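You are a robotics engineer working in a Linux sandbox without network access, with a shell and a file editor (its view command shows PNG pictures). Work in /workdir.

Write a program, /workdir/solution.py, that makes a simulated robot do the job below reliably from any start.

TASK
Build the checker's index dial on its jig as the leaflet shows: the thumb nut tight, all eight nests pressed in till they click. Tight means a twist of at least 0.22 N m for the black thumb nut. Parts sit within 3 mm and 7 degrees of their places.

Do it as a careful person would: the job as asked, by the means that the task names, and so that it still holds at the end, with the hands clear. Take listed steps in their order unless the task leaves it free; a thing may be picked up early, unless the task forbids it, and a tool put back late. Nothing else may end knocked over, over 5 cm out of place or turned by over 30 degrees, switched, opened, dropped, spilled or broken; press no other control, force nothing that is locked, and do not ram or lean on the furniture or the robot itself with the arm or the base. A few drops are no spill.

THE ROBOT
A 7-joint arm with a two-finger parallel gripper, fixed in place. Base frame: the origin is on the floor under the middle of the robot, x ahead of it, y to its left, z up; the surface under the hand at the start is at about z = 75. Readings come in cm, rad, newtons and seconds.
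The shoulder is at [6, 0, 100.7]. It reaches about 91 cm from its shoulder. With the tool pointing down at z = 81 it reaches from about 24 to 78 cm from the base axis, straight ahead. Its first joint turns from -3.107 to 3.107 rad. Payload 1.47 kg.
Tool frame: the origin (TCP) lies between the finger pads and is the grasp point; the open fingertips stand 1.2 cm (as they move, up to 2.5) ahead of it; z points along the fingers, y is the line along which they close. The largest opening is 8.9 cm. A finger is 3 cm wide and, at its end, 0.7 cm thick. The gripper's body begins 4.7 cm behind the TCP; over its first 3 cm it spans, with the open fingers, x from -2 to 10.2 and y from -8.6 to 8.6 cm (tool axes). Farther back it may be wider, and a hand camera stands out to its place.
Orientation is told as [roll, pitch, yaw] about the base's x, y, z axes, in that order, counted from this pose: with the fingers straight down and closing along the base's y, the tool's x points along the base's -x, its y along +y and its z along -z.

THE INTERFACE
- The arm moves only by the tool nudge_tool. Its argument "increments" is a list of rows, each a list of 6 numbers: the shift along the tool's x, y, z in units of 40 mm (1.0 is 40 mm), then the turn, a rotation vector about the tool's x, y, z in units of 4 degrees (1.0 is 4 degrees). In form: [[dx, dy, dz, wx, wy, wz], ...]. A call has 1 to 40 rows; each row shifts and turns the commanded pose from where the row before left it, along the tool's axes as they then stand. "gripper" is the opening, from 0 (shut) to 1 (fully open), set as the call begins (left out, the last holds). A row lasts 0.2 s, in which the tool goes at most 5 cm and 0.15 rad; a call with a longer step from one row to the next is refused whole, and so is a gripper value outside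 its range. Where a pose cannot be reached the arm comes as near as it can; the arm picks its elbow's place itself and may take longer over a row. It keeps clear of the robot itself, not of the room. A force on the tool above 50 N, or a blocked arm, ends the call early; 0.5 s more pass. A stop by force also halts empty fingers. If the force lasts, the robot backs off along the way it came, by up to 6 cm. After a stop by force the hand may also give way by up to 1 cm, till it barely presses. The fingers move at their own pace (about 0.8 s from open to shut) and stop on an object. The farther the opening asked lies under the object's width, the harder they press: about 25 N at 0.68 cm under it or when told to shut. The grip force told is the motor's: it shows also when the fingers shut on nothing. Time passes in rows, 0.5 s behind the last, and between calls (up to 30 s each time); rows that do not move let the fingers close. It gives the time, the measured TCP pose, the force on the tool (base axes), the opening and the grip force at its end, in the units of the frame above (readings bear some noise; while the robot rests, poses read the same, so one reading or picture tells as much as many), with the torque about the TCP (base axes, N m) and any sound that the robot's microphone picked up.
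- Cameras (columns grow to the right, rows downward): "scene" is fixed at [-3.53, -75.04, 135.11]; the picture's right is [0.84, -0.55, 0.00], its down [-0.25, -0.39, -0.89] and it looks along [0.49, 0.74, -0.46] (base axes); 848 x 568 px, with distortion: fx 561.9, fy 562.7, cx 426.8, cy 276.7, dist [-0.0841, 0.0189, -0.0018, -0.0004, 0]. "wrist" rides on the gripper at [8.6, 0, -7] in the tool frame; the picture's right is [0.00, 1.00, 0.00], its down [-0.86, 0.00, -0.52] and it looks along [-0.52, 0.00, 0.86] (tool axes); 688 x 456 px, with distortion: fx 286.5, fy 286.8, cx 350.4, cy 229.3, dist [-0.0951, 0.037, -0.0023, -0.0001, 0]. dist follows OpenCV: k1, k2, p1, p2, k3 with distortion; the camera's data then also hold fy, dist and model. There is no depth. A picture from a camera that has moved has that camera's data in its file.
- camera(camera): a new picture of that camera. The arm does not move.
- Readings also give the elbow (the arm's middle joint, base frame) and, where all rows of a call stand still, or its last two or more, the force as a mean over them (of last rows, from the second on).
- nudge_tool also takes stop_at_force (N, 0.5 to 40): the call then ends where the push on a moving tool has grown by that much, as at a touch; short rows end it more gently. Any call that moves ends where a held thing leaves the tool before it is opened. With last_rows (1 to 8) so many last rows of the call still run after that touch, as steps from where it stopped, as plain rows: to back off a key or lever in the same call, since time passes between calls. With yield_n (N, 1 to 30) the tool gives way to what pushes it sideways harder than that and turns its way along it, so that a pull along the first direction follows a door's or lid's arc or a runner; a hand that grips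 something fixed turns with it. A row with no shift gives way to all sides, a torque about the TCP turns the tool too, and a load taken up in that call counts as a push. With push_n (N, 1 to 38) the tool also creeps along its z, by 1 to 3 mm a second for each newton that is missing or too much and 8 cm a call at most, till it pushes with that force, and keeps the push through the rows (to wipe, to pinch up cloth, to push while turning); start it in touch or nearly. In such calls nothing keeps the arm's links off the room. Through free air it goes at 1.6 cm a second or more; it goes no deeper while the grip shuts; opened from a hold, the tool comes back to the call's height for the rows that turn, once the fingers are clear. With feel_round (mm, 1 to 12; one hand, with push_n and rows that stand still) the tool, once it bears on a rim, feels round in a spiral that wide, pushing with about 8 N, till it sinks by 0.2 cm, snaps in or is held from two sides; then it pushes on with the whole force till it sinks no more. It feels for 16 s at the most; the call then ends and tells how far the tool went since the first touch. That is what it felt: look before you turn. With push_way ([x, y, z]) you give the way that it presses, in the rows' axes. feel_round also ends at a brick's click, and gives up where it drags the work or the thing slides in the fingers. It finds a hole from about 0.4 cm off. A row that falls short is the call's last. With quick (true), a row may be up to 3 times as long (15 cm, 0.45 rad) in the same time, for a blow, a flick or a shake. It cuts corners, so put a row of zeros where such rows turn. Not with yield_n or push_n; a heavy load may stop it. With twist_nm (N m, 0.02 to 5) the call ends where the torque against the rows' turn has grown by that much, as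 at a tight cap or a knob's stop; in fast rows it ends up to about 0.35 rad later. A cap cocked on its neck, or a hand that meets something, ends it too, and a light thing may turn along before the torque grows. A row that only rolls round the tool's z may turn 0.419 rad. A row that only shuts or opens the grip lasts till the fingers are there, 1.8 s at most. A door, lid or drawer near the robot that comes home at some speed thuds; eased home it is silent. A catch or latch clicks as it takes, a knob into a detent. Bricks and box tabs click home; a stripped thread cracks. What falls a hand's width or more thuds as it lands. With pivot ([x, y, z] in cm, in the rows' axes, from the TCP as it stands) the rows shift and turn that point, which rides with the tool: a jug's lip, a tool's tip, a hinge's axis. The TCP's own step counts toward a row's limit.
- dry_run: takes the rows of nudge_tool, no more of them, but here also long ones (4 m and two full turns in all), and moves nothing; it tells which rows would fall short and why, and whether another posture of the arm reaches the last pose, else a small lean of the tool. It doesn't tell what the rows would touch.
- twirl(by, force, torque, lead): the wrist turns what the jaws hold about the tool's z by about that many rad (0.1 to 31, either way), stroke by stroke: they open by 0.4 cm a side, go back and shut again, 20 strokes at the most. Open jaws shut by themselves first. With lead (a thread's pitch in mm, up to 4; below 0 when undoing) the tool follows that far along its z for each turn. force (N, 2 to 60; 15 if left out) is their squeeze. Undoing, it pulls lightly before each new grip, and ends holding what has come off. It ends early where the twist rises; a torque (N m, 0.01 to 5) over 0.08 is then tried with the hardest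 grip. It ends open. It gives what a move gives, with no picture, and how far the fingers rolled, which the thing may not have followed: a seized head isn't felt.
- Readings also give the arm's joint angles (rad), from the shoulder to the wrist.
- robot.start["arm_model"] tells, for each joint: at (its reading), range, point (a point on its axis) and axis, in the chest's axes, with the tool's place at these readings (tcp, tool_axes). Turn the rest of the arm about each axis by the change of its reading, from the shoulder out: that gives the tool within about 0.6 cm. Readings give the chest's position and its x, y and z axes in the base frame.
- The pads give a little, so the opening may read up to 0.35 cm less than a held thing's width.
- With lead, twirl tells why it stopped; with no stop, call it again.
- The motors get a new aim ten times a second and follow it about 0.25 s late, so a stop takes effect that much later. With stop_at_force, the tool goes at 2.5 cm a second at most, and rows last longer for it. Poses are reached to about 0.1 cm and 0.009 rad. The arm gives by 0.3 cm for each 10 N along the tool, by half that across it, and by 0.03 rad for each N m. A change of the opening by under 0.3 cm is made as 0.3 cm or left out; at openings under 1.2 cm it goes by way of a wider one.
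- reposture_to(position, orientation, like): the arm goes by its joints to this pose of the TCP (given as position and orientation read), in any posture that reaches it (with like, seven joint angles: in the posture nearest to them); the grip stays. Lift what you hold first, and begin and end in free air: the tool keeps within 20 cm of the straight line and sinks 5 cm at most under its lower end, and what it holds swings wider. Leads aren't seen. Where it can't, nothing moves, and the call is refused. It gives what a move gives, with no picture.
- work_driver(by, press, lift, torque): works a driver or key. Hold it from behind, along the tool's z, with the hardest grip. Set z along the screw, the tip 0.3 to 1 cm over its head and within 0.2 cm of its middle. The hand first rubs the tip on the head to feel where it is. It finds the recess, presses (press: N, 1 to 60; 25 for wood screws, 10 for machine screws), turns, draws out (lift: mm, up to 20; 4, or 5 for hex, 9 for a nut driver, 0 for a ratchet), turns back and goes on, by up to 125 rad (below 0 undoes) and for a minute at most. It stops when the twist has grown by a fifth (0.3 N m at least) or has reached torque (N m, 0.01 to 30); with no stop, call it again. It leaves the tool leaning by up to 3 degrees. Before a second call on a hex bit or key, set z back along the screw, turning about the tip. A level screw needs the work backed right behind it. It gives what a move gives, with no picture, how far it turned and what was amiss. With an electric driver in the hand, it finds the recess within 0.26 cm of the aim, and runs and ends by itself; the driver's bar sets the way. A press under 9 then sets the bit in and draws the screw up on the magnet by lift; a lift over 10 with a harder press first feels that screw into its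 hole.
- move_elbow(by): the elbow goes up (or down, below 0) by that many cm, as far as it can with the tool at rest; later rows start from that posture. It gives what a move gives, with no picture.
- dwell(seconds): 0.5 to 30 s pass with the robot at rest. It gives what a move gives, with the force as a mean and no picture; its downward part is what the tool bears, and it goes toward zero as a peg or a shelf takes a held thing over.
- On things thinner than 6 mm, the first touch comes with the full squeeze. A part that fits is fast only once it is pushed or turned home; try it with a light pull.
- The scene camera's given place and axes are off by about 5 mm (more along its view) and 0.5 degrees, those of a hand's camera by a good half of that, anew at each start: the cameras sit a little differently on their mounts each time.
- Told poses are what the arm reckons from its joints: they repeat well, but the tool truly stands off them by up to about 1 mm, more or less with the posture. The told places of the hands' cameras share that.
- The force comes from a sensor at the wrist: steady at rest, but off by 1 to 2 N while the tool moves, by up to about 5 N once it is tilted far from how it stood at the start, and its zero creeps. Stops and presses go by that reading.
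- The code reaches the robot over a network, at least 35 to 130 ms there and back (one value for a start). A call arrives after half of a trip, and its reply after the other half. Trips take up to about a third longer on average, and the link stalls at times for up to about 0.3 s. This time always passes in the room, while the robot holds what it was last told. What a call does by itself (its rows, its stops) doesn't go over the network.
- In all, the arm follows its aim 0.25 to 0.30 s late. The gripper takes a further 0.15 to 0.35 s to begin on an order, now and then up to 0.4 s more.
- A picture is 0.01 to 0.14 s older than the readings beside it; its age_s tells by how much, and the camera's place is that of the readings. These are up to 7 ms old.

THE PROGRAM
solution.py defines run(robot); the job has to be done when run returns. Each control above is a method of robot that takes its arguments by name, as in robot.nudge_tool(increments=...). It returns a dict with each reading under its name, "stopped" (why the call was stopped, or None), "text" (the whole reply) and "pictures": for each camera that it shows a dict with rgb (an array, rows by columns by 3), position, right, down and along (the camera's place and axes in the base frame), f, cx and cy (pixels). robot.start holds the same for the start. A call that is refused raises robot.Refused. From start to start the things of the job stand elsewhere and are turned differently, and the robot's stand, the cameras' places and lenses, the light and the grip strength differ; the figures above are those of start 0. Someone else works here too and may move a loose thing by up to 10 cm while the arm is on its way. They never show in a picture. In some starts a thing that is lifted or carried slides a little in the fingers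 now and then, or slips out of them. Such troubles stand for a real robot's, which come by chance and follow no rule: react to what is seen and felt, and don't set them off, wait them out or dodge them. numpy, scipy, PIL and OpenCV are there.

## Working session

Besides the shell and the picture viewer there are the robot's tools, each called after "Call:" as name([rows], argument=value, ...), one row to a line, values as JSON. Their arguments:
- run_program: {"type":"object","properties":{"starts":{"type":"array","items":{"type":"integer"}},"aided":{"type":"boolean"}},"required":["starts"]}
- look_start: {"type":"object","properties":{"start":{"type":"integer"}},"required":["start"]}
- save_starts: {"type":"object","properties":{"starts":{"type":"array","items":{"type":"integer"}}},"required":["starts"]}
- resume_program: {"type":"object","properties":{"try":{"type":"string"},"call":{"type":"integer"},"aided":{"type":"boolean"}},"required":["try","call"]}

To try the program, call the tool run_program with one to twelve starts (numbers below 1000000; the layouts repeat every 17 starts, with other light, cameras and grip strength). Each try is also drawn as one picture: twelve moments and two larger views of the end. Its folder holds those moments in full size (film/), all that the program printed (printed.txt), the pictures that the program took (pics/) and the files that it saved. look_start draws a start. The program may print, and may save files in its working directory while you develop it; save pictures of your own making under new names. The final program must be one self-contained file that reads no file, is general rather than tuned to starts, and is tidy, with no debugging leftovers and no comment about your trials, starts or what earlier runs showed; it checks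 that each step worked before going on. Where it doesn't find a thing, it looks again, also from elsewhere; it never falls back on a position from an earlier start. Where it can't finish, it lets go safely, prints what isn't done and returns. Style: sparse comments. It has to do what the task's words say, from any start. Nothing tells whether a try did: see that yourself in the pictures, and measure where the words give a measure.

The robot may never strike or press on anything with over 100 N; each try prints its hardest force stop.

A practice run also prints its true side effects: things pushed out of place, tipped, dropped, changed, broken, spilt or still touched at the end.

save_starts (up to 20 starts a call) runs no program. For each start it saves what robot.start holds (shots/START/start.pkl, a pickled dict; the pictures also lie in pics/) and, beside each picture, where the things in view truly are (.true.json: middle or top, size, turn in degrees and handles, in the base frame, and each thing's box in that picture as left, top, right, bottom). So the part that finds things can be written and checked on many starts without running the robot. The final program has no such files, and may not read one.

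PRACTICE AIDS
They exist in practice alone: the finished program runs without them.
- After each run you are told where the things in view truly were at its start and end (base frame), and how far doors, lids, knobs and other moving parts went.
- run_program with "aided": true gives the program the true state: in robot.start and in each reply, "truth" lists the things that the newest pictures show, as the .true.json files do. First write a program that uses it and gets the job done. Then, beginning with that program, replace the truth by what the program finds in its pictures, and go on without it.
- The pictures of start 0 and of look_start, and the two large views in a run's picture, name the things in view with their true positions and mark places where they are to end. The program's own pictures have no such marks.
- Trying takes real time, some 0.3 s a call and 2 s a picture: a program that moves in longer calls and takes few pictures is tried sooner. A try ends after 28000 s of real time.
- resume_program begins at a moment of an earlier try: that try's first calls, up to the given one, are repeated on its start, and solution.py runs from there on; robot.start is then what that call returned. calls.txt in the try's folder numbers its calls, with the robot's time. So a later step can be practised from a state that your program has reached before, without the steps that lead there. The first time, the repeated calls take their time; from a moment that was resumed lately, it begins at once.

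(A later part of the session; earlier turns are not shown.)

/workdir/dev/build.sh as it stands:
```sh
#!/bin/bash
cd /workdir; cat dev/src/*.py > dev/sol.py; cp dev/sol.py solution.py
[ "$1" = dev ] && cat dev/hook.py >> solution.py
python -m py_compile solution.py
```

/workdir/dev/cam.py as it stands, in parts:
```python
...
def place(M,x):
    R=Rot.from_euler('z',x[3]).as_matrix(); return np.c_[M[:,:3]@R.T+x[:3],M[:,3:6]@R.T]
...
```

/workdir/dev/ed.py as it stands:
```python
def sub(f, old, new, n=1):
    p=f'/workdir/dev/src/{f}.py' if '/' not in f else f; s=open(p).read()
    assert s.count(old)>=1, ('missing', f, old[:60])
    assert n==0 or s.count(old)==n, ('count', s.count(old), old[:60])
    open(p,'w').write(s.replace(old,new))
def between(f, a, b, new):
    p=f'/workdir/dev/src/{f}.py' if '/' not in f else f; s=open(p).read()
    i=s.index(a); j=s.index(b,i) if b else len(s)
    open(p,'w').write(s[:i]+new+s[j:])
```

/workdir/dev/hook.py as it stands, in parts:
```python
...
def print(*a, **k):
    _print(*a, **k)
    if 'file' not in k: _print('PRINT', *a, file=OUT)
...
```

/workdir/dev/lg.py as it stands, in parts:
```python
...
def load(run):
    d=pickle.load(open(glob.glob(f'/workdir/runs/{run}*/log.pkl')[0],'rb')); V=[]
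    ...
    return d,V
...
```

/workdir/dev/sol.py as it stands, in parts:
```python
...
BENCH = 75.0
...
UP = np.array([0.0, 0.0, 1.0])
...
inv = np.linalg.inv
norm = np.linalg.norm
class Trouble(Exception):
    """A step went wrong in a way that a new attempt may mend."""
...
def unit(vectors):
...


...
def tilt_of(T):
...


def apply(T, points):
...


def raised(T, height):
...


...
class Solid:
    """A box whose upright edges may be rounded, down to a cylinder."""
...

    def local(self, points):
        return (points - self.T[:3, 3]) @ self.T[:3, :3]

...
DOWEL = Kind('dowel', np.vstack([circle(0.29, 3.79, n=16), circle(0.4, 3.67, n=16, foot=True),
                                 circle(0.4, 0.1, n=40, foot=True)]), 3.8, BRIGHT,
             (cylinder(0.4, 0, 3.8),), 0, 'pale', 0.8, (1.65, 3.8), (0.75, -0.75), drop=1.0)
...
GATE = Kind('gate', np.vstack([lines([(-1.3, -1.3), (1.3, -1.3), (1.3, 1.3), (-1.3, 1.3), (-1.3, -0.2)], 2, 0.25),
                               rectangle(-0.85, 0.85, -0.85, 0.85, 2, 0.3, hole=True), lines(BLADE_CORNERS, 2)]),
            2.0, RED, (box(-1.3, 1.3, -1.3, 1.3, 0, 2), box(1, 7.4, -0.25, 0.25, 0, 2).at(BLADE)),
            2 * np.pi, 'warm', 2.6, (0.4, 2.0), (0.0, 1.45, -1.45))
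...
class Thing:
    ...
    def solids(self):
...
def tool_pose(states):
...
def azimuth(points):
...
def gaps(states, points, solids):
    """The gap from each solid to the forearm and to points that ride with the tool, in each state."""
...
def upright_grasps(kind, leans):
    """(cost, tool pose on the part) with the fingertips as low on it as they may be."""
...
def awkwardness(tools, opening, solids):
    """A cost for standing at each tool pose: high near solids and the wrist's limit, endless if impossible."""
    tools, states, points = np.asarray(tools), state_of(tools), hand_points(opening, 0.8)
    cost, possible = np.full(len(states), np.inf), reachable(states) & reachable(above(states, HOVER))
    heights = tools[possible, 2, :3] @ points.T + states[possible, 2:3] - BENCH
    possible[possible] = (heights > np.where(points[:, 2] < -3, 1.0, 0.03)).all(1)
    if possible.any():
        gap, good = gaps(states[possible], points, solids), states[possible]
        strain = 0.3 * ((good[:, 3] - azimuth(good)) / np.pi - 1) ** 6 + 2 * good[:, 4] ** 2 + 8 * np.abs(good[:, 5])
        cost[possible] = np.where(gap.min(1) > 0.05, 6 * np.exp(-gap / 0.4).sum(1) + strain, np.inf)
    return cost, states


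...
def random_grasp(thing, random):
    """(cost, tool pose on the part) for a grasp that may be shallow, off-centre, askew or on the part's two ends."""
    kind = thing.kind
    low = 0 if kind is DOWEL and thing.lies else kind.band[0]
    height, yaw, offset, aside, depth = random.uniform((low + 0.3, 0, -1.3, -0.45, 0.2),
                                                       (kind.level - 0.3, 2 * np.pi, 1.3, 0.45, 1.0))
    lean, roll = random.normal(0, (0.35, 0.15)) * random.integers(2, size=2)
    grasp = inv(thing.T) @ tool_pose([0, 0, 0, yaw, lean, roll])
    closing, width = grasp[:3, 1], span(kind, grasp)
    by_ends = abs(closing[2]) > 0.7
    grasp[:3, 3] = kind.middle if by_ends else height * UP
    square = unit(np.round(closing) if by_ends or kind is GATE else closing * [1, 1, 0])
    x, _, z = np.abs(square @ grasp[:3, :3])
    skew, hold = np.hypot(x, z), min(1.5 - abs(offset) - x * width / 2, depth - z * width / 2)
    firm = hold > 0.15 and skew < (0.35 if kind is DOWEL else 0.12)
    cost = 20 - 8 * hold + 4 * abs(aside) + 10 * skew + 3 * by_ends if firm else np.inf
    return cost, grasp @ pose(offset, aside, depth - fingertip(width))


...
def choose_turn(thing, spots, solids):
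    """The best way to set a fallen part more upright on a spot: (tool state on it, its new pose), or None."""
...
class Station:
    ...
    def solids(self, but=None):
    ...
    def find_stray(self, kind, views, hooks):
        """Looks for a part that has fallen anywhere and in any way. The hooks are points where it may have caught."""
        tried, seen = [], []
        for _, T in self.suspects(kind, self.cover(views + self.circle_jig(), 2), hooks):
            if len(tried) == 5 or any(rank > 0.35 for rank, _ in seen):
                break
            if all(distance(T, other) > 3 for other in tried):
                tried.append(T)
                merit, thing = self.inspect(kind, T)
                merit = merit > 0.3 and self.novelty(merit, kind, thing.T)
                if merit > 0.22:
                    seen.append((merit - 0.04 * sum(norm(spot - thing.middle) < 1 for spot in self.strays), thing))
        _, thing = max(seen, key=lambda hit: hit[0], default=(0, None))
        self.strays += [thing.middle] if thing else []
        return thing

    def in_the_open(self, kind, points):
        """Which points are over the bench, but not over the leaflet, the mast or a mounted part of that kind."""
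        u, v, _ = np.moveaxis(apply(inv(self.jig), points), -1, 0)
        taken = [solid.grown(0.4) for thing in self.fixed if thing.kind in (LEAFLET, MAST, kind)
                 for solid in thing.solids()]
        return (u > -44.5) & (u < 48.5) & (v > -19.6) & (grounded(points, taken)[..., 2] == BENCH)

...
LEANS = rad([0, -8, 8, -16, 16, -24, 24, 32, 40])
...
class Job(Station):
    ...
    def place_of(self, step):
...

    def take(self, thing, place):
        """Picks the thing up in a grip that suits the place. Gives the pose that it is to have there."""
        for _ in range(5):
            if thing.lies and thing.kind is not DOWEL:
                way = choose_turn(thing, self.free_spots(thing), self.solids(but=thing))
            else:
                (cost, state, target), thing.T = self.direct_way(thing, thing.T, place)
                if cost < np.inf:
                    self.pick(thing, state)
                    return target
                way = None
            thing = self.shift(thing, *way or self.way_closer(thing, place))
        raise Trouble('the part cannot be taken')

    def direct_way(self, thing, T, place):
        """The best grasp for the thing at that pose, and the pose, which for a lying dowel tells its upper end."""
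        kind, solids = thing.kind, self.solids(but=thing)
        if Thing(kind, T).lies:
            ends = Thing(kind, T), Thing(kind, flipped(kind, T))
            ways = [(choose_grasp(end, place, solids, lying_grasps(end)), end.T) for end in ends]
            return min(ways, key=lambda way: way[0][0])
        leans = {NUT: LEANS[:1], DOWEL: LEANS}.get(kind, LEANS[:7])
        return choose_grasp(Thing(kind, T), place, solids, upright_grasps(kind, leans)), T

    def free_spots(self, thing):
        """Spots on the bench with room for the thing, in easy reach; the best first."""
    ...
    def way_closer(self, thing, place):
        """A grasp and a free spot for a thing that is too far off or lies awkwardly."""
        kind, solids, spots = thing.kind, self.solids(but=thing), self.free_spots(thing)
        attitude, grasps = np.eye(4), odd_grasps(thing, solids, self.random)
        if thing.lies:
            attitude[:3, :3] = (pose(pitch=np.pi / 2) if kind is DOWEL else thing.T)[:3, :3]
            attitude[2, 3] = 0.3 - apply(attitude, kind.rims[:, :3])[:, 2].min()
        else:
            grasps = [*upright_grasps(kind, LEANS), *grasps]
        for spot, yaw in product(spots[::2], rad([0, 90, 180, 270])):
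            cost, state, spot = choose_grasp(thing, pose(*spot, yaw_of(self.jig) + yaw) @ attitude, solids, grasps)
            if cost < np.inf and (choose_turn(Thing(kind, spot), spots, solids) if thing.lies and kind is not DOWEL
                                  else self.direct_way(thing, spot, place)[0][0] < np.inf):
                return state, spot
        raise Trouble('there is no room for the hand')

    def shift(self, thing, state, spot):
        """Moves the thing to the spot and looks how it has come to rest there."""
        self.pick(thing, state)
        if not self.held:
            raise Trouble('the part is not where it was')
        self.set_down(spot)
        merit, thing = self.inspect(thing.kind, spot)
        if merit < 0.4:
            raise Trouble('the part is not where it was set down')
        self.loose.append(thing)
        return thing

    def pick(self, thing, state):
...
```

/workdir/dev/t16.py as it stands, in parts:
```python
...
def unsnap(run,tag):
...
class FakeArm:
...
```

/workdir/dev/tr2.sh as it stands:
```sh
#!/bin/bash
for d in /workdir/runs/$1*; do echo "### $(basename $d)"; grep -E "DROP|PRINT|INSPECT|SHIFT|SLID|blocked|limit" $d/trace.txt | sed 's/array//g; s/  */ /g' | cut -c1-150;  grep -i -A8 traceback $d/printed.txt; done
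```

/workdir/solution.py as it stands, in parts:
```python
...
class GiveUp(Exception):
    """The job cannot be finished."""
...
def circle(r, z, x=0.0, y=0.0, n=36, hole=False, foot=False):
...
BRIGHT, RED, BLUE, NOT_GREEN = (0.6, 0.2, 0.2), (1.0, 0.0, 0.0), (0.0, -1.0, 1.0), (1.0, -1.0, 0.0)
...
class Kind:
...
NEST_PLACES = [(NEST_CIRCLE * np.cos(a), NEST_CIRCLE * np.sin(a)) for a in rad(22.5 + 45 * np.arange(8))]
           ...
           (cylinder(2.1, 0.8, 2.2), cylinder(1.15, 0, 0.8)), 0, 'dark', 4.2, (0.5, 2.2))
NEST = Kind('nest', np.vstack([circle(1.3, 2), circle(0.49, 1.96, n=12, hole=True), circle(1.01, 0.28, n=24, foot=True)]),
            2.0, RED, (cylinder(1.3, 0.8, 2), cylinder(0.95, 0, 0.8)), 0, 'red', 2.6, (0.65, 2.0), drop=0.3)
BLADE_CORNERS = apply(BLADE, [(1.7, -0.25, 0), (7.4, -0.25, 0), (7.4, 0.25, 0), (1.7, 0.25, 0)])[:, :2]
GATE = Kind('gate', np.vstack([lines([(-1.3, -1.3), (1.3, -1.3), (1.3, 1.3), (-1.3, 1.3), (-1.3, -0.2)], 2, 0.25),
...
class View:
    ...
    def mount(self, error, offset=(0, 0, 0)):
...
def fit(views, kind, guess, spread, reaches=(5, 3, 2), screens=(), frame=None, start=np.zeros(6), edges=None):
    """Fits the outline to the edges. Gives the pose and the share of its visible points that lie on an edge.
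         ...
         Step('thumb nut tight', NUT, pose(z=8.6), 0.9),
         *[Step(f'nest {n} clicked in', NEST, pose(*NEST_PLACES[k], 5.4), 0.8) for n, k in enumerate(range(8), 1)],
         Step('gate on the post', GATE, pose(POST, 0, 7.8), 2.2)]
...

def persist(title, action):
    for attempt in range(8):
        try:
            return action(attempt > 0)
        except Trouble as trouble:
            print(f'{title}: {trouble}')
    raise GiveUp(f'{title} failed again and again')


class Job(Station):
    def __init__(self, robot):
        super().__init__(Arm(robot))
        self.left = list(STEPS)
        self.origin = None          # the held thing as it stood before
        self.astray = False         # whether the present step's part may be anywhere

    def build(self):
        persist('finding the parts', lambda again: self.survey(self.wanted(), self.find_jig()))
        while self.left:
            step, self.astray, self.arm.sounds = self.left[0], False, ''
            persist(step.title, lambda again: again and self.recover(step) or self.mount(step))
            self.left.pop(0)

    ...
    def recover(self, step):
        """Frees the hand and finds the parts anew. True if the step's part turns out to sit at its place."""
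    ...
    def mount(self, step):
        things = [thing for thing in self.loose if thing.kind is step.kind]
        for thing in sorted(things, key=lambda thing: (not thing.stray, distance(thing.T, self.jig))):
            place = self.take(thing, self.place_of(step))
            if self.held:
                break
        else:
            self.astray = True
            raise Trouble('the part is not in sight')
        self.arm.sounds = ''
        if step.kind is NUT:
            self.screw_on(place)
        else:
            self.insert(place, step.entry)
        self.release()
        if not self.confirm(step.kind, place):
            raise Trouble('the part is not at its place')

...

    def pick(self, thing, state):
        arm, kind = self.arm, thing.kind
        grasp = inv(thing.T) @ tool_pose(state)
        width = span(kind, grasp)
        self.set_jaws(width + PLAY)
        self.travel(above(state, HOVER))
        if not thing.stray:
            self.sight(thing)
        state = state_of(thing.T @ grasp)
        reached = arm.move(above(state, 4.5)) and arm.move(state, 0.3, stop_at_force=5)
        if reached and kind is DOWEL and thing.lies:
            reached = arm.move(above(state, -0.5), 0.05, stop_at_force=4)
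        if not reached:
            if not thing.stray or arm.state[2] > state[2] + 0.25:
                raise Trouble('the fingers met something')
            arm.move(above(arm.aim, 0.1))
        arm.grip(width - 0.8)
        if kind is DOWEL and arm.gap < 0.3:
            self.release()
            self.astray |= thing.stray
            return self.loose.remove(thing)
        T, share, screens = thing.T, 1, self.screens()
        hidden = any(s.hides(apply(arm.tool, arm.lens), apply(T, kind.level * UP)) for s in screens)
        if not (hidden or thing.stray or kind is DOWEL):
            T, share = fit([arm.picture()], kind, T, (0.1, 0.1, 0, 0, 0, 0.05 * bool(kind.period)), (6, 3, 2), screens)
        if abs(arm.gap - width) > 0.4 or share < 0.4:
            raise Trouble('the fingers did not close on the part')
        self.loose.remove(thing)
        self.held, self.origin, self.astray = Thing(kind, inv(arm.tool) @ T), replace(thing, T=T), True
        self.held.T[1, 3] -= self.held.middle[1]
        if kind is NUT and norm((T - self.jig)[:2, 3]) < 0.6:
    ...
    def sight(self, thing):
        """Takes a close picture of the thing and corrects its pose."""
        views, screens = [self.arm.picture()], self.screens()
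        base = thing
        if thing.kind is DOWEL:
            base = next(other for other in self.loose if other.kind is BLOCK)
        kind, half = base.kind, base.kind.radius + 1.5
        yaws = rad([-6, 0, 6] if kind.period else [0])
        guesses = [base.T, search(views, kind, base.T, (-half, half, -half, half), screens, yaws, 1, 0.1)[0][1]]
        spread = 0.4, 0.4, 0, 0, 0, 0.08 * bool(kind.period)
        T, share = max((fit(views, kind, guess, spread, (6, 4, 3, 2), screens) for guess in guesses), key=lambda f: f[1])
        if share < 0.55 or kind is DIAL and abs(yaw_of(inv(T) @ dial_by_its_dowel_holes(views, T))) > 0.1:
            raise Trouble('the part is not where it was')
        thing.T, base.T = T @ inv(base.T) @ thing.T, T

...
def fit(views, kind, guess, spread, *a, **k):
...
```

Call:
run_program(starts=[21,26], aided=true)

```text
start 21: the program ran to its end; ended at 4825 s after 2644 calls; force stops 0; side effects: none; picture: runs/034_start21/film.png
truly, at the start (base frame, cm): bronze thrust ring middle [52.7, 39.0, 75.5], turned 31.0 degrees; dial hub middle [27.2, 56.4, 76.2], turned -108.0 degrees; index dial middle [12.4, 51.6, 76.1], turned -45.0 degrees; steel clamp ring middle [22.3, 39.7, 75.5], turned -158.0 degrees; steel dowel middle [54.2, 30.3, 77.4], turned -38.0 degrees; steel dowel middle [57.6, 27.6, 77.4], turned -38.0 degrees; yellow reject gate middle [72.2, 16.4, 76.0], turned -172.0 degrees; red nest middle [46.4, 14.9, 76.3], turned -37.0 degrees; red nest middle [50.5, 11.7, 76.3], turned -37.0 degrees; red nest middle [54.7, 8.6, 76.3], turned -37.0 degrees; red nest middle [58.8, 5.4, 76.3], turned -37.0 degrees; red nest middle [49.7, 19.2, 76.3], turned -37.0 degrees; red nest middle [53.8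, 16.0, 76.3], turned -37.0 degrees; red nest middle [57.9, 12.8, 76.3], turned -37.0 degrees; red nest middle [62.1, 9.7, 76.3], turned -37.0 degrees; black thumb nut middle [20.2, 66.6, 76.1], turned -169.0 degrees
truly, at the end (base frame, cm): index dial middle [36.0, 41.6, 81.5], turned 134.0 degrees; steel clamp ring middle [36.0, 41.6, 83.1], turned -7.0 degrees; yellow reject gate middle [17.1, 48.9, 76.0], turned 103.0 degrees; red nest middle [41.9, 43.9, 81.4], turned -81.0 degrees; red nest middle [33.6, 47.5, 81.4], turned -10.0 degrees; red nest middle [30.0, 39.2, 81.4], turned -38.0 degrees; red nest middle [38.4, 35.6, 81.4], turned -37.0 degrees; red nest middle [41.9, 39.0, 81.4], turned 47.0 degrees; red nest middle [38.5, 47.4, 81.4], turned -37.0 degrees; red nest middle [30.1, 44.1, 81.4], turned -64.0 degrees; red nest middle [33.5, 35.7, 81.4], turned 39.0 degrees; black thumb nut middle [35.9, 41.6, 84.7], turned -105.0 degrees
dowel 1 in the hub: dropped on purpose
dowel 2 in the hub: dropped on purpose
dial on the dowels: dropped on purpose
clamp ring on the dial: dropped on purpose
thumb nut tight: dropped on purpose
thumb nut tight: the part is not where it was set down
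nest 1 clicked in: dropped on purpose
nest 1 clicked in: the fingers did not close on the part
nest 1 clicked in: the fingers did not close on the part
nest 1 clicked in: the fingers did not close on the part
nest 2 clicked in: dropped on purpose
gate on the post: dropped on purpose
gate on the post: there is no room for the hand
gate on the post: there is no room for the hand
gate on the post: there is no room for the hand
gate on the post: there is no room for the hand
gate on the post: there is no room for the hand
gate on the post: there is no room for the hand
gate on the post: there is no room for the hand
Stopping: gate on the post failed again and again
Not done: gate on the post

start 26: the program ran to its end; ended at 3847 s after 2265 calls; force stops 0; side effects: none; picture: runs/034_start26/film.png
truly, at the start (base frame, cm): bronze thrust ring middle [52.9, -3.5, 75.5], turned -93.0 degrees; dial hub middle [29.3, 34.9, 76.2], turned -23.0 degrees; index dial middle [37.8, 17.1, 76.1], turned -79.0 degrees; steel clamp ring middle [45.2, 33.5, 75.5], turned 3.0 degrees; steel dowel middle [52.4, -21.0, 77.4], turned -85.0 degrees; steel dowel middle [52.8, -25.4, 77.4], turned -85.0 degrees; yellow reject gate middle [51.8, -40.3, 76.0], turned 29.0 degrees; red nest middle [33.4, -24.8, 76.3], turned -86.0 degrees; red nest middle [33.8, -30.0, 76.3], turned -86.0 degrees; red nest middle [34.2, -35.2, 76.3], turned -86.0 degrees; red nest middle [34.6, -40.3, 76.3], turned -86.0 degrees; red nest middle [38.8, -24.4, 76.3], turned -86.0 degrees; red nest middle [39.2, -29.6, 76.3], turned -86.0 degrees; red nest middle [39.6, -34.8, 76.3], turned -86.0 degrees; red nest middle [40.0, -39.9, 76.3], turned -86.0 degrees; black thumb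 nut middle [52.8, 15.0, 76.1], turned 76.0 degrees
truly, at the end (base frame, cm): index dial middle [44.8, -1.0, 81.5], turned -90.0 degrees; steel clamp ring middle [44.8, -1.0, 83.1], turned 0.0 degrees; yellow reject gate middle [51.8, -40.3, 76.0], turned 29.0 degrees; red nest middle [33.4, -24.8, 76.3], turned -86.0 degrees; red nest middle [33.8, -30.0, 76.3], turned -86.0 degrees; red nest middle [34.2, -35.2, 76.3], turned -86.0 degrees; red nest middle [34.6, -40.3, 76.3], turned -86.0 degrees; red nest middle [54.5, -5.7, 76.0], turned 21.0 degrees; red nest middle [39.2, -29.6, 76.3], turned -86.0 degrees; red nest middle [39.6, -34.8, 76.3], turned -86.0 degrees; red nest middle [40.0, -39.9, 76.3], turned -86.0 degrees; black thumb nut middle [44.8, -1.0, 84.7], turned 157.0 degrees; leaflet middle [67.6, 3.4, 88.3], turned -88.0 degrees; dowel holder middle [52.6, -23.2, 75.9], turned -85.0 degrees; nest tray middle [36.7, -32.4, 75.7], turned -86.0 degrees
thrust ring on the spindle: the part could not be lifted
dowel 1 in the hub: dropped on purpose
dowel 2 in the hub: dropped on purpose
dial on the dowels: dropped on purpose
clamp ring on the dial: the part slipped out of the fingers
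clamp ring on the dial: the part could not be lifted
thumb nut tight: dropped on purpose
thumb nut tight: the part is not where it was set down
nest 1 clicked in: dropped on purpose
nest 1 clicked in: the fingers met something
nest 1 clicked in: the fingers met something
nest 1 clicked in: the fingers met something
nest 1 clicked in: the fingers met something
nest 1 clicked in: the fingers met something
nest 1 clicked in: the fingers met something
nest 1 clicked in: the fingers met something
Stopping: nest 1 clicked in failed again and again
Not done: nest 1 clicked in; nest 2 clicked in; nest 3 clicked in; nest 4 clicked in; nest 5 clicked in; nest 6 clicked in; nest 7 clicked in; nest 8 clicked in; gate on the post
```

```bash
cd /workdir; dev/tr2.sh 034 | cut -c1-140 | grep -v "INSPECT.* 0\.[012][0-9] " | awk '!s[$0]++' | head -90
```

```text
### 034_start21
 DROP at [-2.27 -0.47 13. ]
PRINT dowel 1 in the hub: dropped on purpose
 INSPECT #36 dowel 0.40 (([-2.25, -0.53, 7.3 ]), 1, True) ('steel dowel', ([ 0.08, 0.01, -0. ]), 0)
 DROP at [ 2.68 0.02 13.02]
PRINT dowel 2 in the hub: dropped on purpose
 INSPECT #56 dowel 0.33 (([2.24, 0.03, 7.34]), 11, True) ('steel dowel', ([ 0.3 , -0.33, -0.04]), 0)
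 INSPECT #62 dowel 0.35 (([2.61, 0.01, 7.3 ]), 0, True) ('steel dowel', ([ 0.05, -0.05, -0. ]), 0)
 DROP at [ 0.73 -1.08 12.94]
PRINT dial on the dowels: dropped on purpose
 INSPECT #85 dial 0.74 (([ 3.19, -2.65, 7.14]), 41, True) ('index dial', ([ 0.4 , -0.36, 0.46]), 41)
 SHIFT to [-26.2 -10.19 0.17] tilt [41. 1.]
 INSPECT #89 dial 0.81 (([-26.27, -10.26, 0.39]), 0, False) ('index dial', ([0.09, 0.11, 0.71]), 0)
 DROP at [-1.24 0.74 14.54]
PRINT clamp ring on the dial: dropped on purpose
 INSPECT #107 clamp ring 0.73 (([-19.53, 0.97, 0.5 ]), 0, False) ('steel clamp ring', ([0.19, 0.08, 0. ]), 0)
 DROP at [ 1.21 -0.89 15.58]
PRINT thumb nut tight: dropped on purpose
 INSPECT #130 thumb nut 0.49 (([ 6.4 , -4.88, 7.28]), 180, True) ('black thumb nut', ([ 0.09, -0.01, 0.02]), 180)
 SHIFT to [ 7.28 -11.95 2.4 ] tilt [180. 100.]
 INSPECT #133 thumb nut 0.38 (([ 7. , -10.98, 2.08]), 90, True) ('black thumb nut', ([ 0.07, -0.05, -0.08]), 90)
PRINT thumb nut tight: the part is not where it was set down
 INSPECT #151 thumb nut 0.37 (([ 6.98, -10.98, 2.05]), 90, True) ('black thumb nut', ([ 0.08, -0.07, -0.05]), 90)
 SHIFT to [ 5.5 -12.59 0.57] tilt [90. 30.]
 INSPECT #154 thumb nut 0.54 (([ 6.19, -12.63, 1.1 ]), 0, False) ('black thumb nut', ([ 0.1 , -0.05, 0. ]), 0)
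 DROP at [ 6.38 1.66 12.97]
PRINT nest 1 clicked in: dropped on purpose
 INSPECT #168 nest 0.55 (([20.91, 8.2 , 1.29]), 90, True) ('red nest', ([ 0.08, -0.08, 0.01]), 90)
 SHIFT to [ 13. -13. 1.6] tilt [90. 90.]
PRINT nest 1 clicked in: the fingers did not close on the part
 INSPECT #177 nest 0.54 (([20.98, 8.19, 1.3 ]), 91, True) ('red nest', ([ 0.14, -0.02, -0. ]), 90)
 SHIFT to [ 13. -13. 1.64] tilt [91. 91.]
 INSPECT #186 nest 0.57 (([20.95, 8.21, 1.24]), 90, True) ('red nest', ([ 0.05, -0.06, 0.06]), 90)
 SHIFT to [ 13. -13. 1.59] tilt [90. 90.]
 INSPECT #193 nest 0.53 (([20.28, 8.52, 1.33]), 90, True) ('red nest', ([ 0.11, -0.05, -0.03]), 90)
 INSPECT #196 nest 0.52 (([ 14.02, -12.77, 1.35]), 91, True) ('red nest', ([ 0.04, -0.04, -0.05]), 90)
 SHIFT to [ 12.04 -12.03 0.27] tilt [91. 11.]
 INSPECT #199 nest 0.69 (([ 12.12, -11.96, 1. ]), 0, False) ('red nest', ([0.02, 0.04, 0. ]), 0)
 DROP at [ 3.1 6.55 12.98]
PRINT nest 2 clicked in: dropped on purpose
 INSPECT #213 nest 0.69 (([11.91, -8.1 , 1. ]), 0, False) ('red nest', ([ 0.15, -0.04, 0. ]), 0)
 hand #226 0.96 SLID [-0.02 -0.05 0.37] [ 0. -0.3 -0. ] err [-0.03 0.12 -0.13] tilt 0
 hand #238 0.98 SLID [0.05 0.01 0.27] [ 0.1 -0.8 -0. ] err [-0.08 0.06 0.12] tilt 0
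 DROP at [10.39 -0.03 14.77]
PRINT gate on the post: dropped on purpose
 INSPECT #255 gate 0.68 (([ 7.47, 11.24, 0.98]), 179, True) ('yellow reject gate', ([-2.31, 1.6 , 0.02]), 180)
 SHIFT to [-18.81 -2.82 2.14] tilt [179. 121.]
 INSPECT #258 gate 0.64 (([-17.49, -1.48, 0.94]), 179, True) ('yellow reject gate', ([ 2.77, -1.24, 0.06]), 180)
 SHIFT to [-20.7 -4.69 6.97] tilt [179. 99.]
 INSPECT #261 gate 0.71 (([-20.95, -6.51, 1.82]), 90, True) ('yellow reject gate', ([ 0.77, -2.81, -0.82]), 90)
PRINT gate on the post: there is no room for the hand
 INSPECT #284 gate 0.72 (([-20.95, -6.55, 1.69]), 90, True) ('yellow reject gate', ([ 0.79, -2.78, -0.69]), 90)
 INSPECT #307 gate 0.72 (([-20.93, -6.55, 1.73]), 90, True) ('yellow reject gate', ([ 0.78, -2.76, -0.73]), 90)
 INSPECT #328 gate 0.72 (([-20.94, -6.55, 1.76]), 90, True) ('yellow reject gate', ([ 0.79, -2.77, -0.76]), 90)
 INSPECT #349 gate 0.71 (([-20.94, -6.56, 1.77]), 90, True) ('yellow reject gate', ([ 0.79, -2.77, -0.77]), 90)
 INSPECT #372 gate 0.72 (([-20.9 , -6.54, 1.74]), 91, True) ('yellow reject gate', ([ 0.75, -2.76, -0.74]), 90)
 INSPECT #394 gate 0.71 (([-20.91, -6.55, 1.72]), 91, True) ('yellow reject gate', ([ 0.77, -2.75, -0.72]), 90)
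PRINT Stopping: gate on the post failed again and again
PRINT Not done: gate on the post
### 034_start26
PRINT thrust ring on the spindle: the part could not be lifted
 INSPECT #22 thrust ring 0.75 (([2.55, 8.15, 0.5 ]), 0, False) ('bronze thrust ring', ([0.06, 0.01, 0. ]), 0)
 DROP at [-1.88 -0.82 13.01]
 INSPECT #50 dowel 0.53 (([ 0.4 , -12.56, 0.38]), 90, True) ('steel dowel', ([ 0.06, -0.04, 0.02]), 90)
 hand #53 0.66 SLID [ 0.13 -0.1 -0.2 ] [ 0. -0. -0.] err [-0.15 0.1 0.22] tilt 0
 DROP at [ 1.94 -0.68 12.98]
 INSPECT #71 dowel 0.41 (([ 8.8 , -1.09, 1.62]), 90, True) ('steel dowel', ([-0. , -0.23, -0.02]), 90)
 INSPECT #74 dowel 0.37 (([ 8.91, -1.07, 1.62]), 86, True) ('steel dowel', ([-0.03, -0.13, -0.02]), 90)
 SHIFT to [-26. 5. 0.69] tilt [90. 90.]
 INSPECT #86 dowel 0.51 (([-24.2 , 4.91, 0.44]), 89, True) ('steel dowel', ([ 0.09, 0.07, -0.04]), 90)
 DROP at [ 0.19 1.4 12.98]
 INSPECT #110 dial 0.76 (([1.09, 6.26, 5.52]), 37, True) ('index dial', ([ 0.45, -0.24, 0.48]), 37)
PRINT clamp ring on the dial: the part slipped out of the fingers
 INSPECT #126 clamp ring 0.74 (([-28.4 , -0.76, 0.5 ]), 0, False) ('steel clamp ring', ([ 0.06, -0.03, 0. ]), 0)
PRINT clamp ring on the dial: the part could not be lifted
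 INSPECT #140 clamp ring 0.74 (([-28.43, -0.72, 0.5 ]), 0, False) ('steel clamp ring', ([ 0.03, -0.06, 0. ]), 0)
 DROP at [-0.25 0.94 15.54]
 INSPECT #165 thumb nut 0.32 (([-4.09, 12.66, 2.39]), 124, True) ('black thumb nut', ([ 0.04, -0.12, -0.09]), 126)
 SHIFT to [-14. 5. 3.24] tilt [124. 124.]
 INSPECT #177 thumb nut 0.49 (([-11.47, 5.6 , 1.07]), 180, True) ('black thumb nut', ([ 0. , -0.01, 0.03]), 180)
 SHIFT to [-13.33 5.39 2.4 ] tilt [180. 100.]
 INSPECT #180 thumb nut 0.38 (([-12.7 , 5.67, 2.12]), 90, True) ('black thumb nut', ([ 0.03, -0.03, -0.02]), 90)
 INSPECT #197 thumb nut 0.40 (([-12.71, 5.71, 2.13]), 90, True) ('black thumb nut', ([-0.01, -0.04, -0.03]), 90)
 SHIFT to [-13.75 5.14 0.74] tilt [90. 40.]
 INSPECT #200 thumb nut 0.57 (([-14.4 , 4.78, 1.1 ]), 0, False) ('black thumb nut', ([ 0.03, -0.03, 0. ]), 0)
 DROP at [ 5.32 2.59 13. ]
 INSPECT #224 nest 0.63 (([4.75, 9.7 , 1.05]), 178, True) ('red nest', ([ 0.01, 0.01, -0.05]), 180)
 SHIFT to [-12.49 5. 2.16] tilt [178. 122.]
PRINT nest 1 clicked in: the fingers met something
 INSPECT #233 nest 0.63 (([4.72, 9.7 , 1.01]), 177, True) ('red nest', ([ 0.01, -0.01, -0.01]), 180)
```

```bash
cd /workdir; grep -A9 "INSPECT #224" runs/034_start26/trace.txt | cut -c1-170; grep -A3 "SHIFT to \[ 13. " runs/034_start21/trace.txt | cut -c1-170; ls runs/034_start26 | grep snap_t7; ls runs/034_start21 | grep snap_t15; cd dev; python - <<'E'
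from t16 import *
ims=[]
for run,n in (('034_start26',224),('034_start21',261)):
    d=pickle.load(open(glob.glob(f'/workdir/runs/{run}*/log.pkl')[0],'rb'))
    ims.append(np.hstack([cv2.imdecode(p['rgb'],1)[...,::-1] for p,_,_ in d['views'][n:n+3]]))
cv2.imwrite('/workdir/dev/o.png',cv2.resize(np.vstack(ims),None,fx=.8,fy=.8))
E
```

```text
  INSPECT #224 nest 0.63 (array([4.75, 9.7 , 1.05]), 178, True) ('red nest', array([ 0.01,  0.01, -0.05]), 180)
== nest 1 clicked in t=2714.1
  SHIFT to [-12.49   5.     2.16] tilt [178. 122.]
  pick [4.77 9.68 2.05] turn [315.  29.]
PRINT nest 1 clicked in: the fingers met something
  PUT BACK 2728.7 None 3.81
  touch -0.88
survey 233 [('nest ', 36.8, -32.3), ('gate', 53.7, -37.9), ('dowel', 52.6, -23.1), ('nest', 39.6, -34.7), ('nest', 40.0, -39.8), ('nest', 34.3, -35.1), ('nest', 33.9, -29
  INSPECT #233 nest 0.63 (array([4.72, 9.7 , 1.01]), 177, True) ('red nest', array([ 0.01, -0.01, -0.01]), 180)
== nest 1 clicked in t=2824.5
  SHIFT to [ 13.  -13.    1.6] tilt [90. 90.]
  pick [20.41  7.34  1.29] turn [206.   5.]
PRINT nest 1 clicked in: the fingers did not close on the part
  PUT BACK 2028.9 None 2.92
--
  SHIFT to [ 13.   -13.     1.64] tilt [91. 91.]
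  pick [20.48  7.32  1.32] turn [210.   7.]
PRINT nest 1 clicked in: the fingers did not close on the part
  PUT BACK 2152.6 None 2.88
--
  SHIFT to [ 13.   -13.     1.59] tilt [90. 90.]
  pick [20.42  7.36  1.24] turn [204.   3.]
PRINT nest 1 clicked in: the fingers did not close on the part
  PUT BACK 2278.0 None 2.92
--
  SHIFT to [ 13.   -13.     1.59] tilt [90. 90.]
  pick [19.73  7.69  1.32] turn [344. -14.]
  held [2.19 0.11 1.26] 2.6
  release [ 13.   -12.93   1.3 ] [-0.2, 0.9, 0.1]
snap_t7_2714.pkl
snap_t7_2824.pkl
snap_t7_3041.pkl
snap_t7_3251.pkl
snap_t7_3492.pkl
snap_t7_3695.pkl
snap_t7_3818.pkl
snap_t15_3275.pkl
snap_t15_3640.pkl
snap_t15_3886.pkl
snap_t15_4116.pkl
snap_t15_4319.pkl
snap_t15_4568.pkl
snap_t15_4788.pkl
```

View /workdir/dev/o.png

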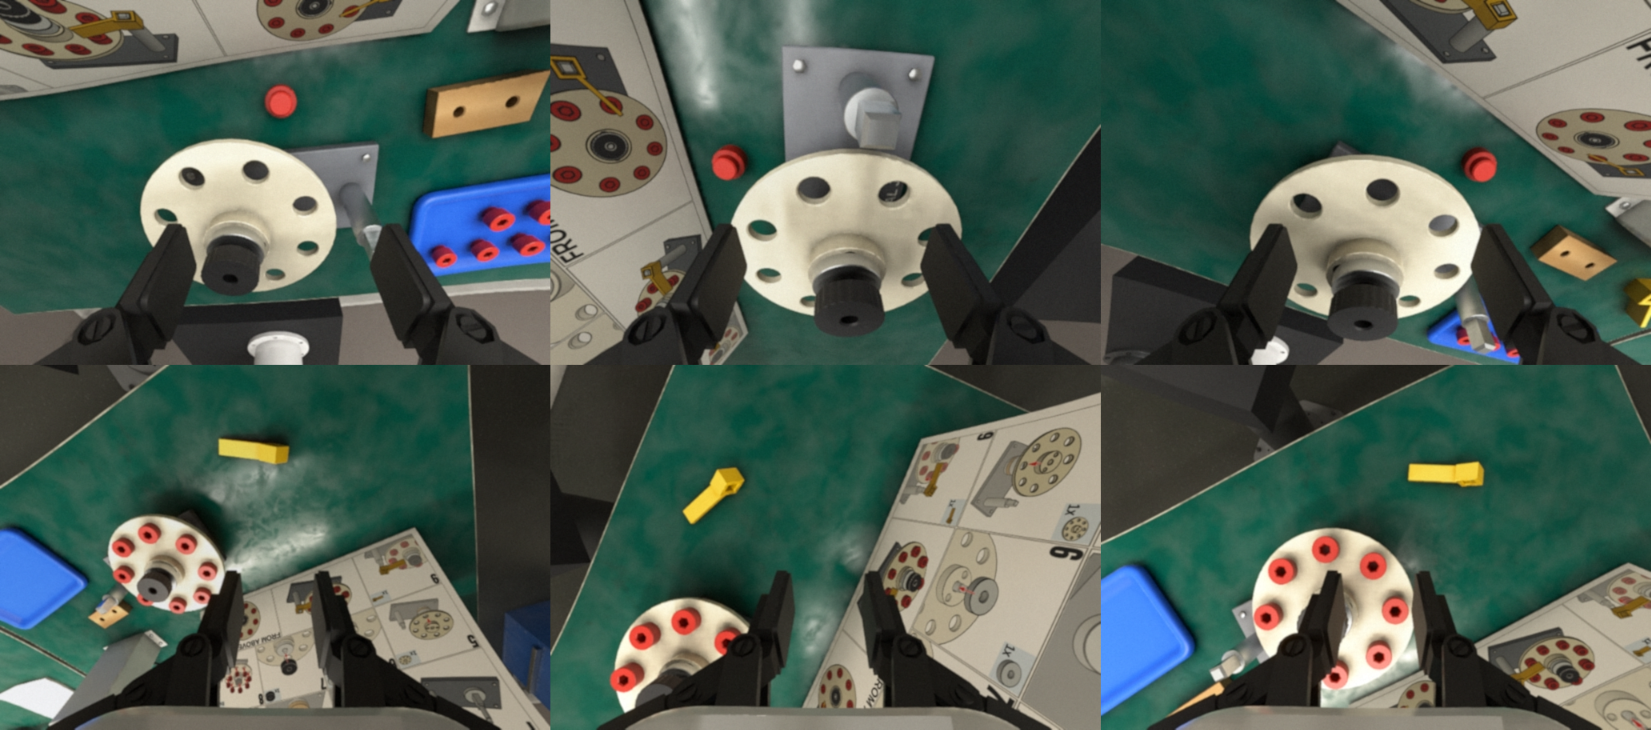

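```bash
cd /workdir/dev; ls ../runs/034_start21 | grep snap_t7; python - <<'E'
from t16 import *
run='034_start21'
d=pickle.load(open(glob.glob(f'/workdir/runs/{run}*/log.pkl')[0],'rb'))
cv2.imwrite('/workdir/dev/o.png',cv2.resize(np.hstack([cv2.imdecode(p['rgb'],1)[...,::-1] for p,_,_ in d['views'][168:171]]),None,fx=.8,fy=.8))
tag=sorted(glob.glob(f'/workdir/runs/{run}/snap_t7*'))[0].split('snap_')[1][:-4]
j=unsnap(run,tag); t=next(t for t in j.loose if t.stray)
J=np.array(d['joints']); r=J[(J[:,0]>2020)&(J[:,0]<2031)]
for x in r: print(x[0],(inv(tool_pose(x[8:14]))@np.r_[t.middle,1])[:3].round(2),(inv(tool_pose(x[8:14]))@t.T)[:3,2].round(2),x[14:])
E
```

```text
snap_t7_1995.pkl
snap_t7_2118.pkl
snap_t7_2246.pkl
snap_t7_2364.pkl
2021.9 [-1.77 -0.32  8.87] [0.71 0.7  0.08] [-0.3   1.1   0.6   3.15]
2023.5 [-1.52 -0.37  6.38] [0.7  0.71 0.08] [-0.4   1.    0.3   3.15]
2027.4 [-1.07 -0.21  1.88] [0.7  0.71 0.08] [-0.3   0.6   0.8   3.15]
2028.9 [-1.06 -0.2   1.87] [0.71 0.7  0.08] [-0.4   0.7   0.7   2.92]
2030.2 [-1.06 -0.2   1.87] [0.71 0.7  0.08] [-0.3   0.9   0.7   4.07]
```

View /workdir/dev/o.png

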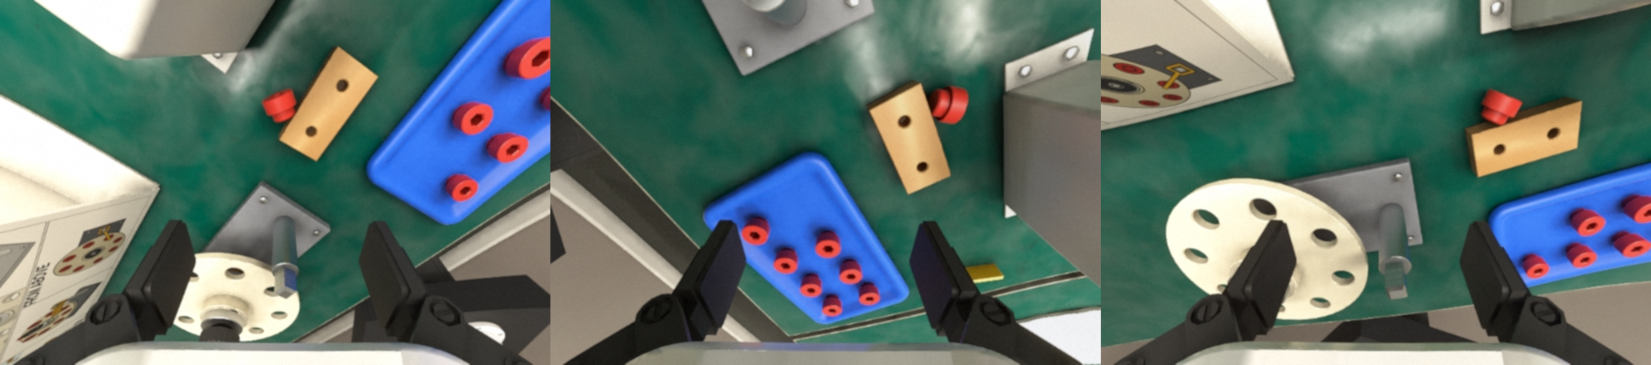

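```bash
cd /workdir/dev; python - <<'E'
from ed import *
sub('e_planning','''    square = unit(np.round(closing) if by_ends or kind is GATE else closing * [1, 1, 0])
''','''    square = np.eye(3)[np.argmax(np.abs(closing))] if by_ends or kind is GATE else unit(closing * [1, 1, 0])
''')
sub('a_geometry','''    def local(self, points):''','''    def filled(self):
        """The solid with the room under it, which a hand that comes from above cannot use."""
        depth = max(self.T[2, 3] - self.half[2] - BENCH, 0) / 2 * (self.T[2, 2] > 0.999)
        return Solid(raised(self.T, -depth), self.half + depth * UP, self.radius) if depth else self

    def local(self, points):''')
sub('e_planning','''        gap, good = gaps(states[possible], points, solids), states[possible]
''','''        good = states[possible]
        gap = gaps(good, points, [solid.filled() for solid in solids])
''')
sub('g_job','if merit < 0.4:','if merit < 0.33:')
between('g_job','    def take(self, thing, place):','    def direct_way(','''    def take(self, thing, place):
        """Picks the thing up in a grip that suits the place. Gives the pose that it is to have there."""
        for _ in range(5):
            if thing.stray and self.times_found(thing) > 2:
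                way = None
            elif thing.lies and thing.kind is not DOWEL:
                way = choose_turn(thing, self.free_spots(thing), self.solids(but=thing))
            else:
                (cost, state, target), thing.T = self.direct_way(thing, thing.T, place)
                if cost < np.inf:
                    self.pick(thing, state)
                    return target
                way = None
            thing = self.shift(thing, *way or self.way_closer(thing, place))
        raise Trouble('the part cannot be taken')

''')
sub('g_job','''        else:
            grasps = [*upright_grasps(kind, LEANS), *grasps]''','''        elif not thing.stray:
            grasps = [*upright_grasps(kind, LEANS), *grasps]''')
sub('f_station','''merit - 0.04 * sum(norm(spot - thing.middle) < 1 for spot in self.strays), thing''','''merit - 0.04 * self.times_found(thing), thing''')
sub('f_station','''    def in_the_open(self''','''    def times_found(self, thing):
        return sum(norm(spot - thing.middle) < 1 for spot in self.strays)

    def in_the_open(self''')
E
./build.sh dev; cat > t41.py <<'E'
from t16 import *
for run,tag in (('034_start26','t7_2714'),('034_start21','t7_1995'),('031_start27','t0_209'),('031_start17','t2_782'),('032_start17','t0_306')):
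    j=unsnap(run,tag); j.arm=FakeArm(j.arm); place=j.place_of(j.left[0])
    t=next(t for t in j.loose if t.stray); t0=time.time()
    f=lambda s:(apply(inv(j.jig),s[:3]).round(2),np.degrees([s[3]-azimuth(s),s[4],s[5]]).round(),(inv(tool_pose(s))@np.r_[t.middle,1])[:3].round(2),(inv(tool_pose(s))@t.T)[:3,2].round(2))
    if t.lies and t.kind is not DOWEL:
        w=choose_turn(t,j.free_spots(t),j.solids(but=t)); print(run,'turn',w and f(w[0]),w and np.degrees(tilt_of(w[1])))
    try: s,spot=j.way_closer(t,place); print(run,'  closer',f(s),apply(inv(j.jig),spot[:3,3]),np.degrees(tilt_of(spot)))
    except Trouble: print(run,'  FAIL')
E
OMP_NUM_THREADS=1 python t41.py | sed 's/array//g'; awk 'length>120{print FILENAME": "FNR": "length}' src/*.py; python -m pyflakes sol.py 2>&1 | head
```

```text
034_start26 turn (([ 4.63, 11.01,  3.44]), ([14.,  1.,  1.]), ([ 1.3 , -0.  ,  2.41]), ([-0.03, -0.  ,  1.  ])) 148.12396276969253
034_start26   closer (([ 4.86, 10.84,  3.22]), ([ 7., -0.,  5.]), ([ 1.14, -0.08,  2.18]), ([-0.02, -0.06,  1.  ])) [-14.      5.      2.341] 178.12396276960038
034_start21 turn None None
034_start21   FAIL
031_start27   closer (([ 2.77, -6.82,  3.03]), ([24., -0.,  0.]), ([-0.86,  0.12,  1.58]), ([ 0.33, -0.01, -0.94])) [ 13. -13.   0.] 0.0
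031_start17   closer (([6.24, 7.  , 2.65]), ([268.,   0.,   0.]), ([ 1.9 , -0.49,  2.27]), ([ 1. , -0.1, -0. ])) [19.     2.     0.692] 89.99999999999999
032_start17   closer (([ 3.26, -7.26,  2.59]), ([167.,   0.,   0.]), ([0.34, 0.03, 1.42]), ([-0.25,  0.01, -0.97])) [40.  5.  0.] 0.0
src/b_things.py: 96: 122
src/g_job.py: 217: 121
python3.13: No module named pyflakes
```

```bash
cd /workdir/dev; python - <<'E'
from ed import *
sub('b_things','''NEST = Kind('nest', np.vstack([circle(1.3, 2), circle(0.49, 1.96, n=12, hole=True), circle(1.01, 0.28, n=24, foot=True)]),
            2.0, RED, (cylinder''','''NEST = Kind('nest', np.vstack([circle(1.3, 2), circle(0.49, 1.96, n=12, hole=True),
                               circle(1.01, 0.28, n=24, foot=True)]), 2.0, RED,
            (cylinder''')
sub('g_job','''        T, share = max((fit(views, kind, guess, spread, (6, 4, 3, 2), screens) for guess in guesses), key=lambda f: f[1])
''','''        fits = [fit(views, kind, guess, spread, (6, 4, 3, 2), screens) for guess in guesses]
        T, share = max(fits, key=lambda hit: hit[1])
''')
sub('g_job','''*NEST_PLACES[k], 5.4), 0.8) for n, k in enumerate(range(8), 1)],''','''*place, 5.4), 0.8) for n, place in enumerate(NEST_PLACES, 1)],''')
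between('g_job','def persist(','class Job(','''def persist(title, action, mend=lambda: False):
    """Tries the action till it works. Between the attempts mend is called, which may find the work done."""
    for attempt in range(8):
        try:
            if not (attempt and mend()):
                action()
            return
        except Trouble as trouble:
            print(f'{title}: {trouble}')
    raise GiveUp(f'{title} failed again and again')


''')
sub('g_job',"persist('finding the parts', lambda again: ","persist('finding the parts', lambda: ")
sub('g_job',"persist(step.title, lambda again: again and self.recover(step) or self.mount(step))","persist(step.title, lambda: self.mount(step), lambda: self.recover(step))")
sub('g_job','''            self.astray |= thing.stray
            return self.loose.remove(thing)
''','''            self.astray |= thing.stray
            self.loose.remove(thing)
            return
''')
sub('g_job','''    def pick(self, thing, state):
''','''    def pick(self, thing, state):
        """Takes the thing and lifts it. Nothing is held after reaching for a dowel that is no longer there."""
''')
E
./build.sh; awk 'length>120{print FILENAME": "FNR": "length}' src/*.py; python - <<'E'
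import ast,re,collections
s=open('/workdir/solution.py').read(); t=ast.parse(s)
names=collections.Counter(re.findall(r'[A-Za-z_]\w*',s))
for n in ast.walk(t):
    ids=[]
    if isinstance(n,(ast.FunctionDef,ast.ClassDef)): ids=[n.name]
    elif isinstance(n,ast.Name) and isinstance(n.ctx,ast.Store): ids=[n.id]
    elif isinstance(n,ast.Attribute) and isinstance(n.ctx,ast.Store): ids=[n.attr]
    elif isinstance(n,(ast.Import,ast.ImportFrom)): ids=[a.asname or a.name for a in n.names]
    for i in ids:
        if names[i]<2: print('unused',i)
for f in ast.walk(t):
    if isinstance(f,ast.FunctionDef):
        st={n.id for n in ast.walk(f) if isinstance(n,ast.Name) and isinstance(n.ctx,ast.Store)}|{a.arg for a in f.args.args}
        ld={n.id for n in ast.walk(f) if isinstance(n,ast.Name) and isinstance(n.ctx,ast.Load)}
        if st-ld-{'_','self'}: print(f.name,st-ld-{'_','self'})
E
grep -nE "open\(|pickle|truth|start[0-9]|TODO|debug" /workdir/solution.py; wc -l /workdir/solution.py; cp /workdir/solution.py /workdir/dev/final_v1.py
```

```text
unused run
unused name
1188:        centres = patches(points[self.in_the_open(kind, points)], max(kind.radius, 2.5))
1214:    def in_the_open(self, kind, points):
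1224:        return self.in_the_open(kind, point) and all(s.gap(point) > -0.2 for t in self.loose for s in t.solids())
1674 /workdir/solution.py
```

```bash
cd /workdir/dev; python - <<'E'
from ed import *
sub('g_job',"raise Trouble('the part is not in sight')","raise Trouble(f'no {step.kind.name} is in sight')")
E
./build.sh; cp /workdir/solution.py final_v1.py
```

```text
(no output)
```

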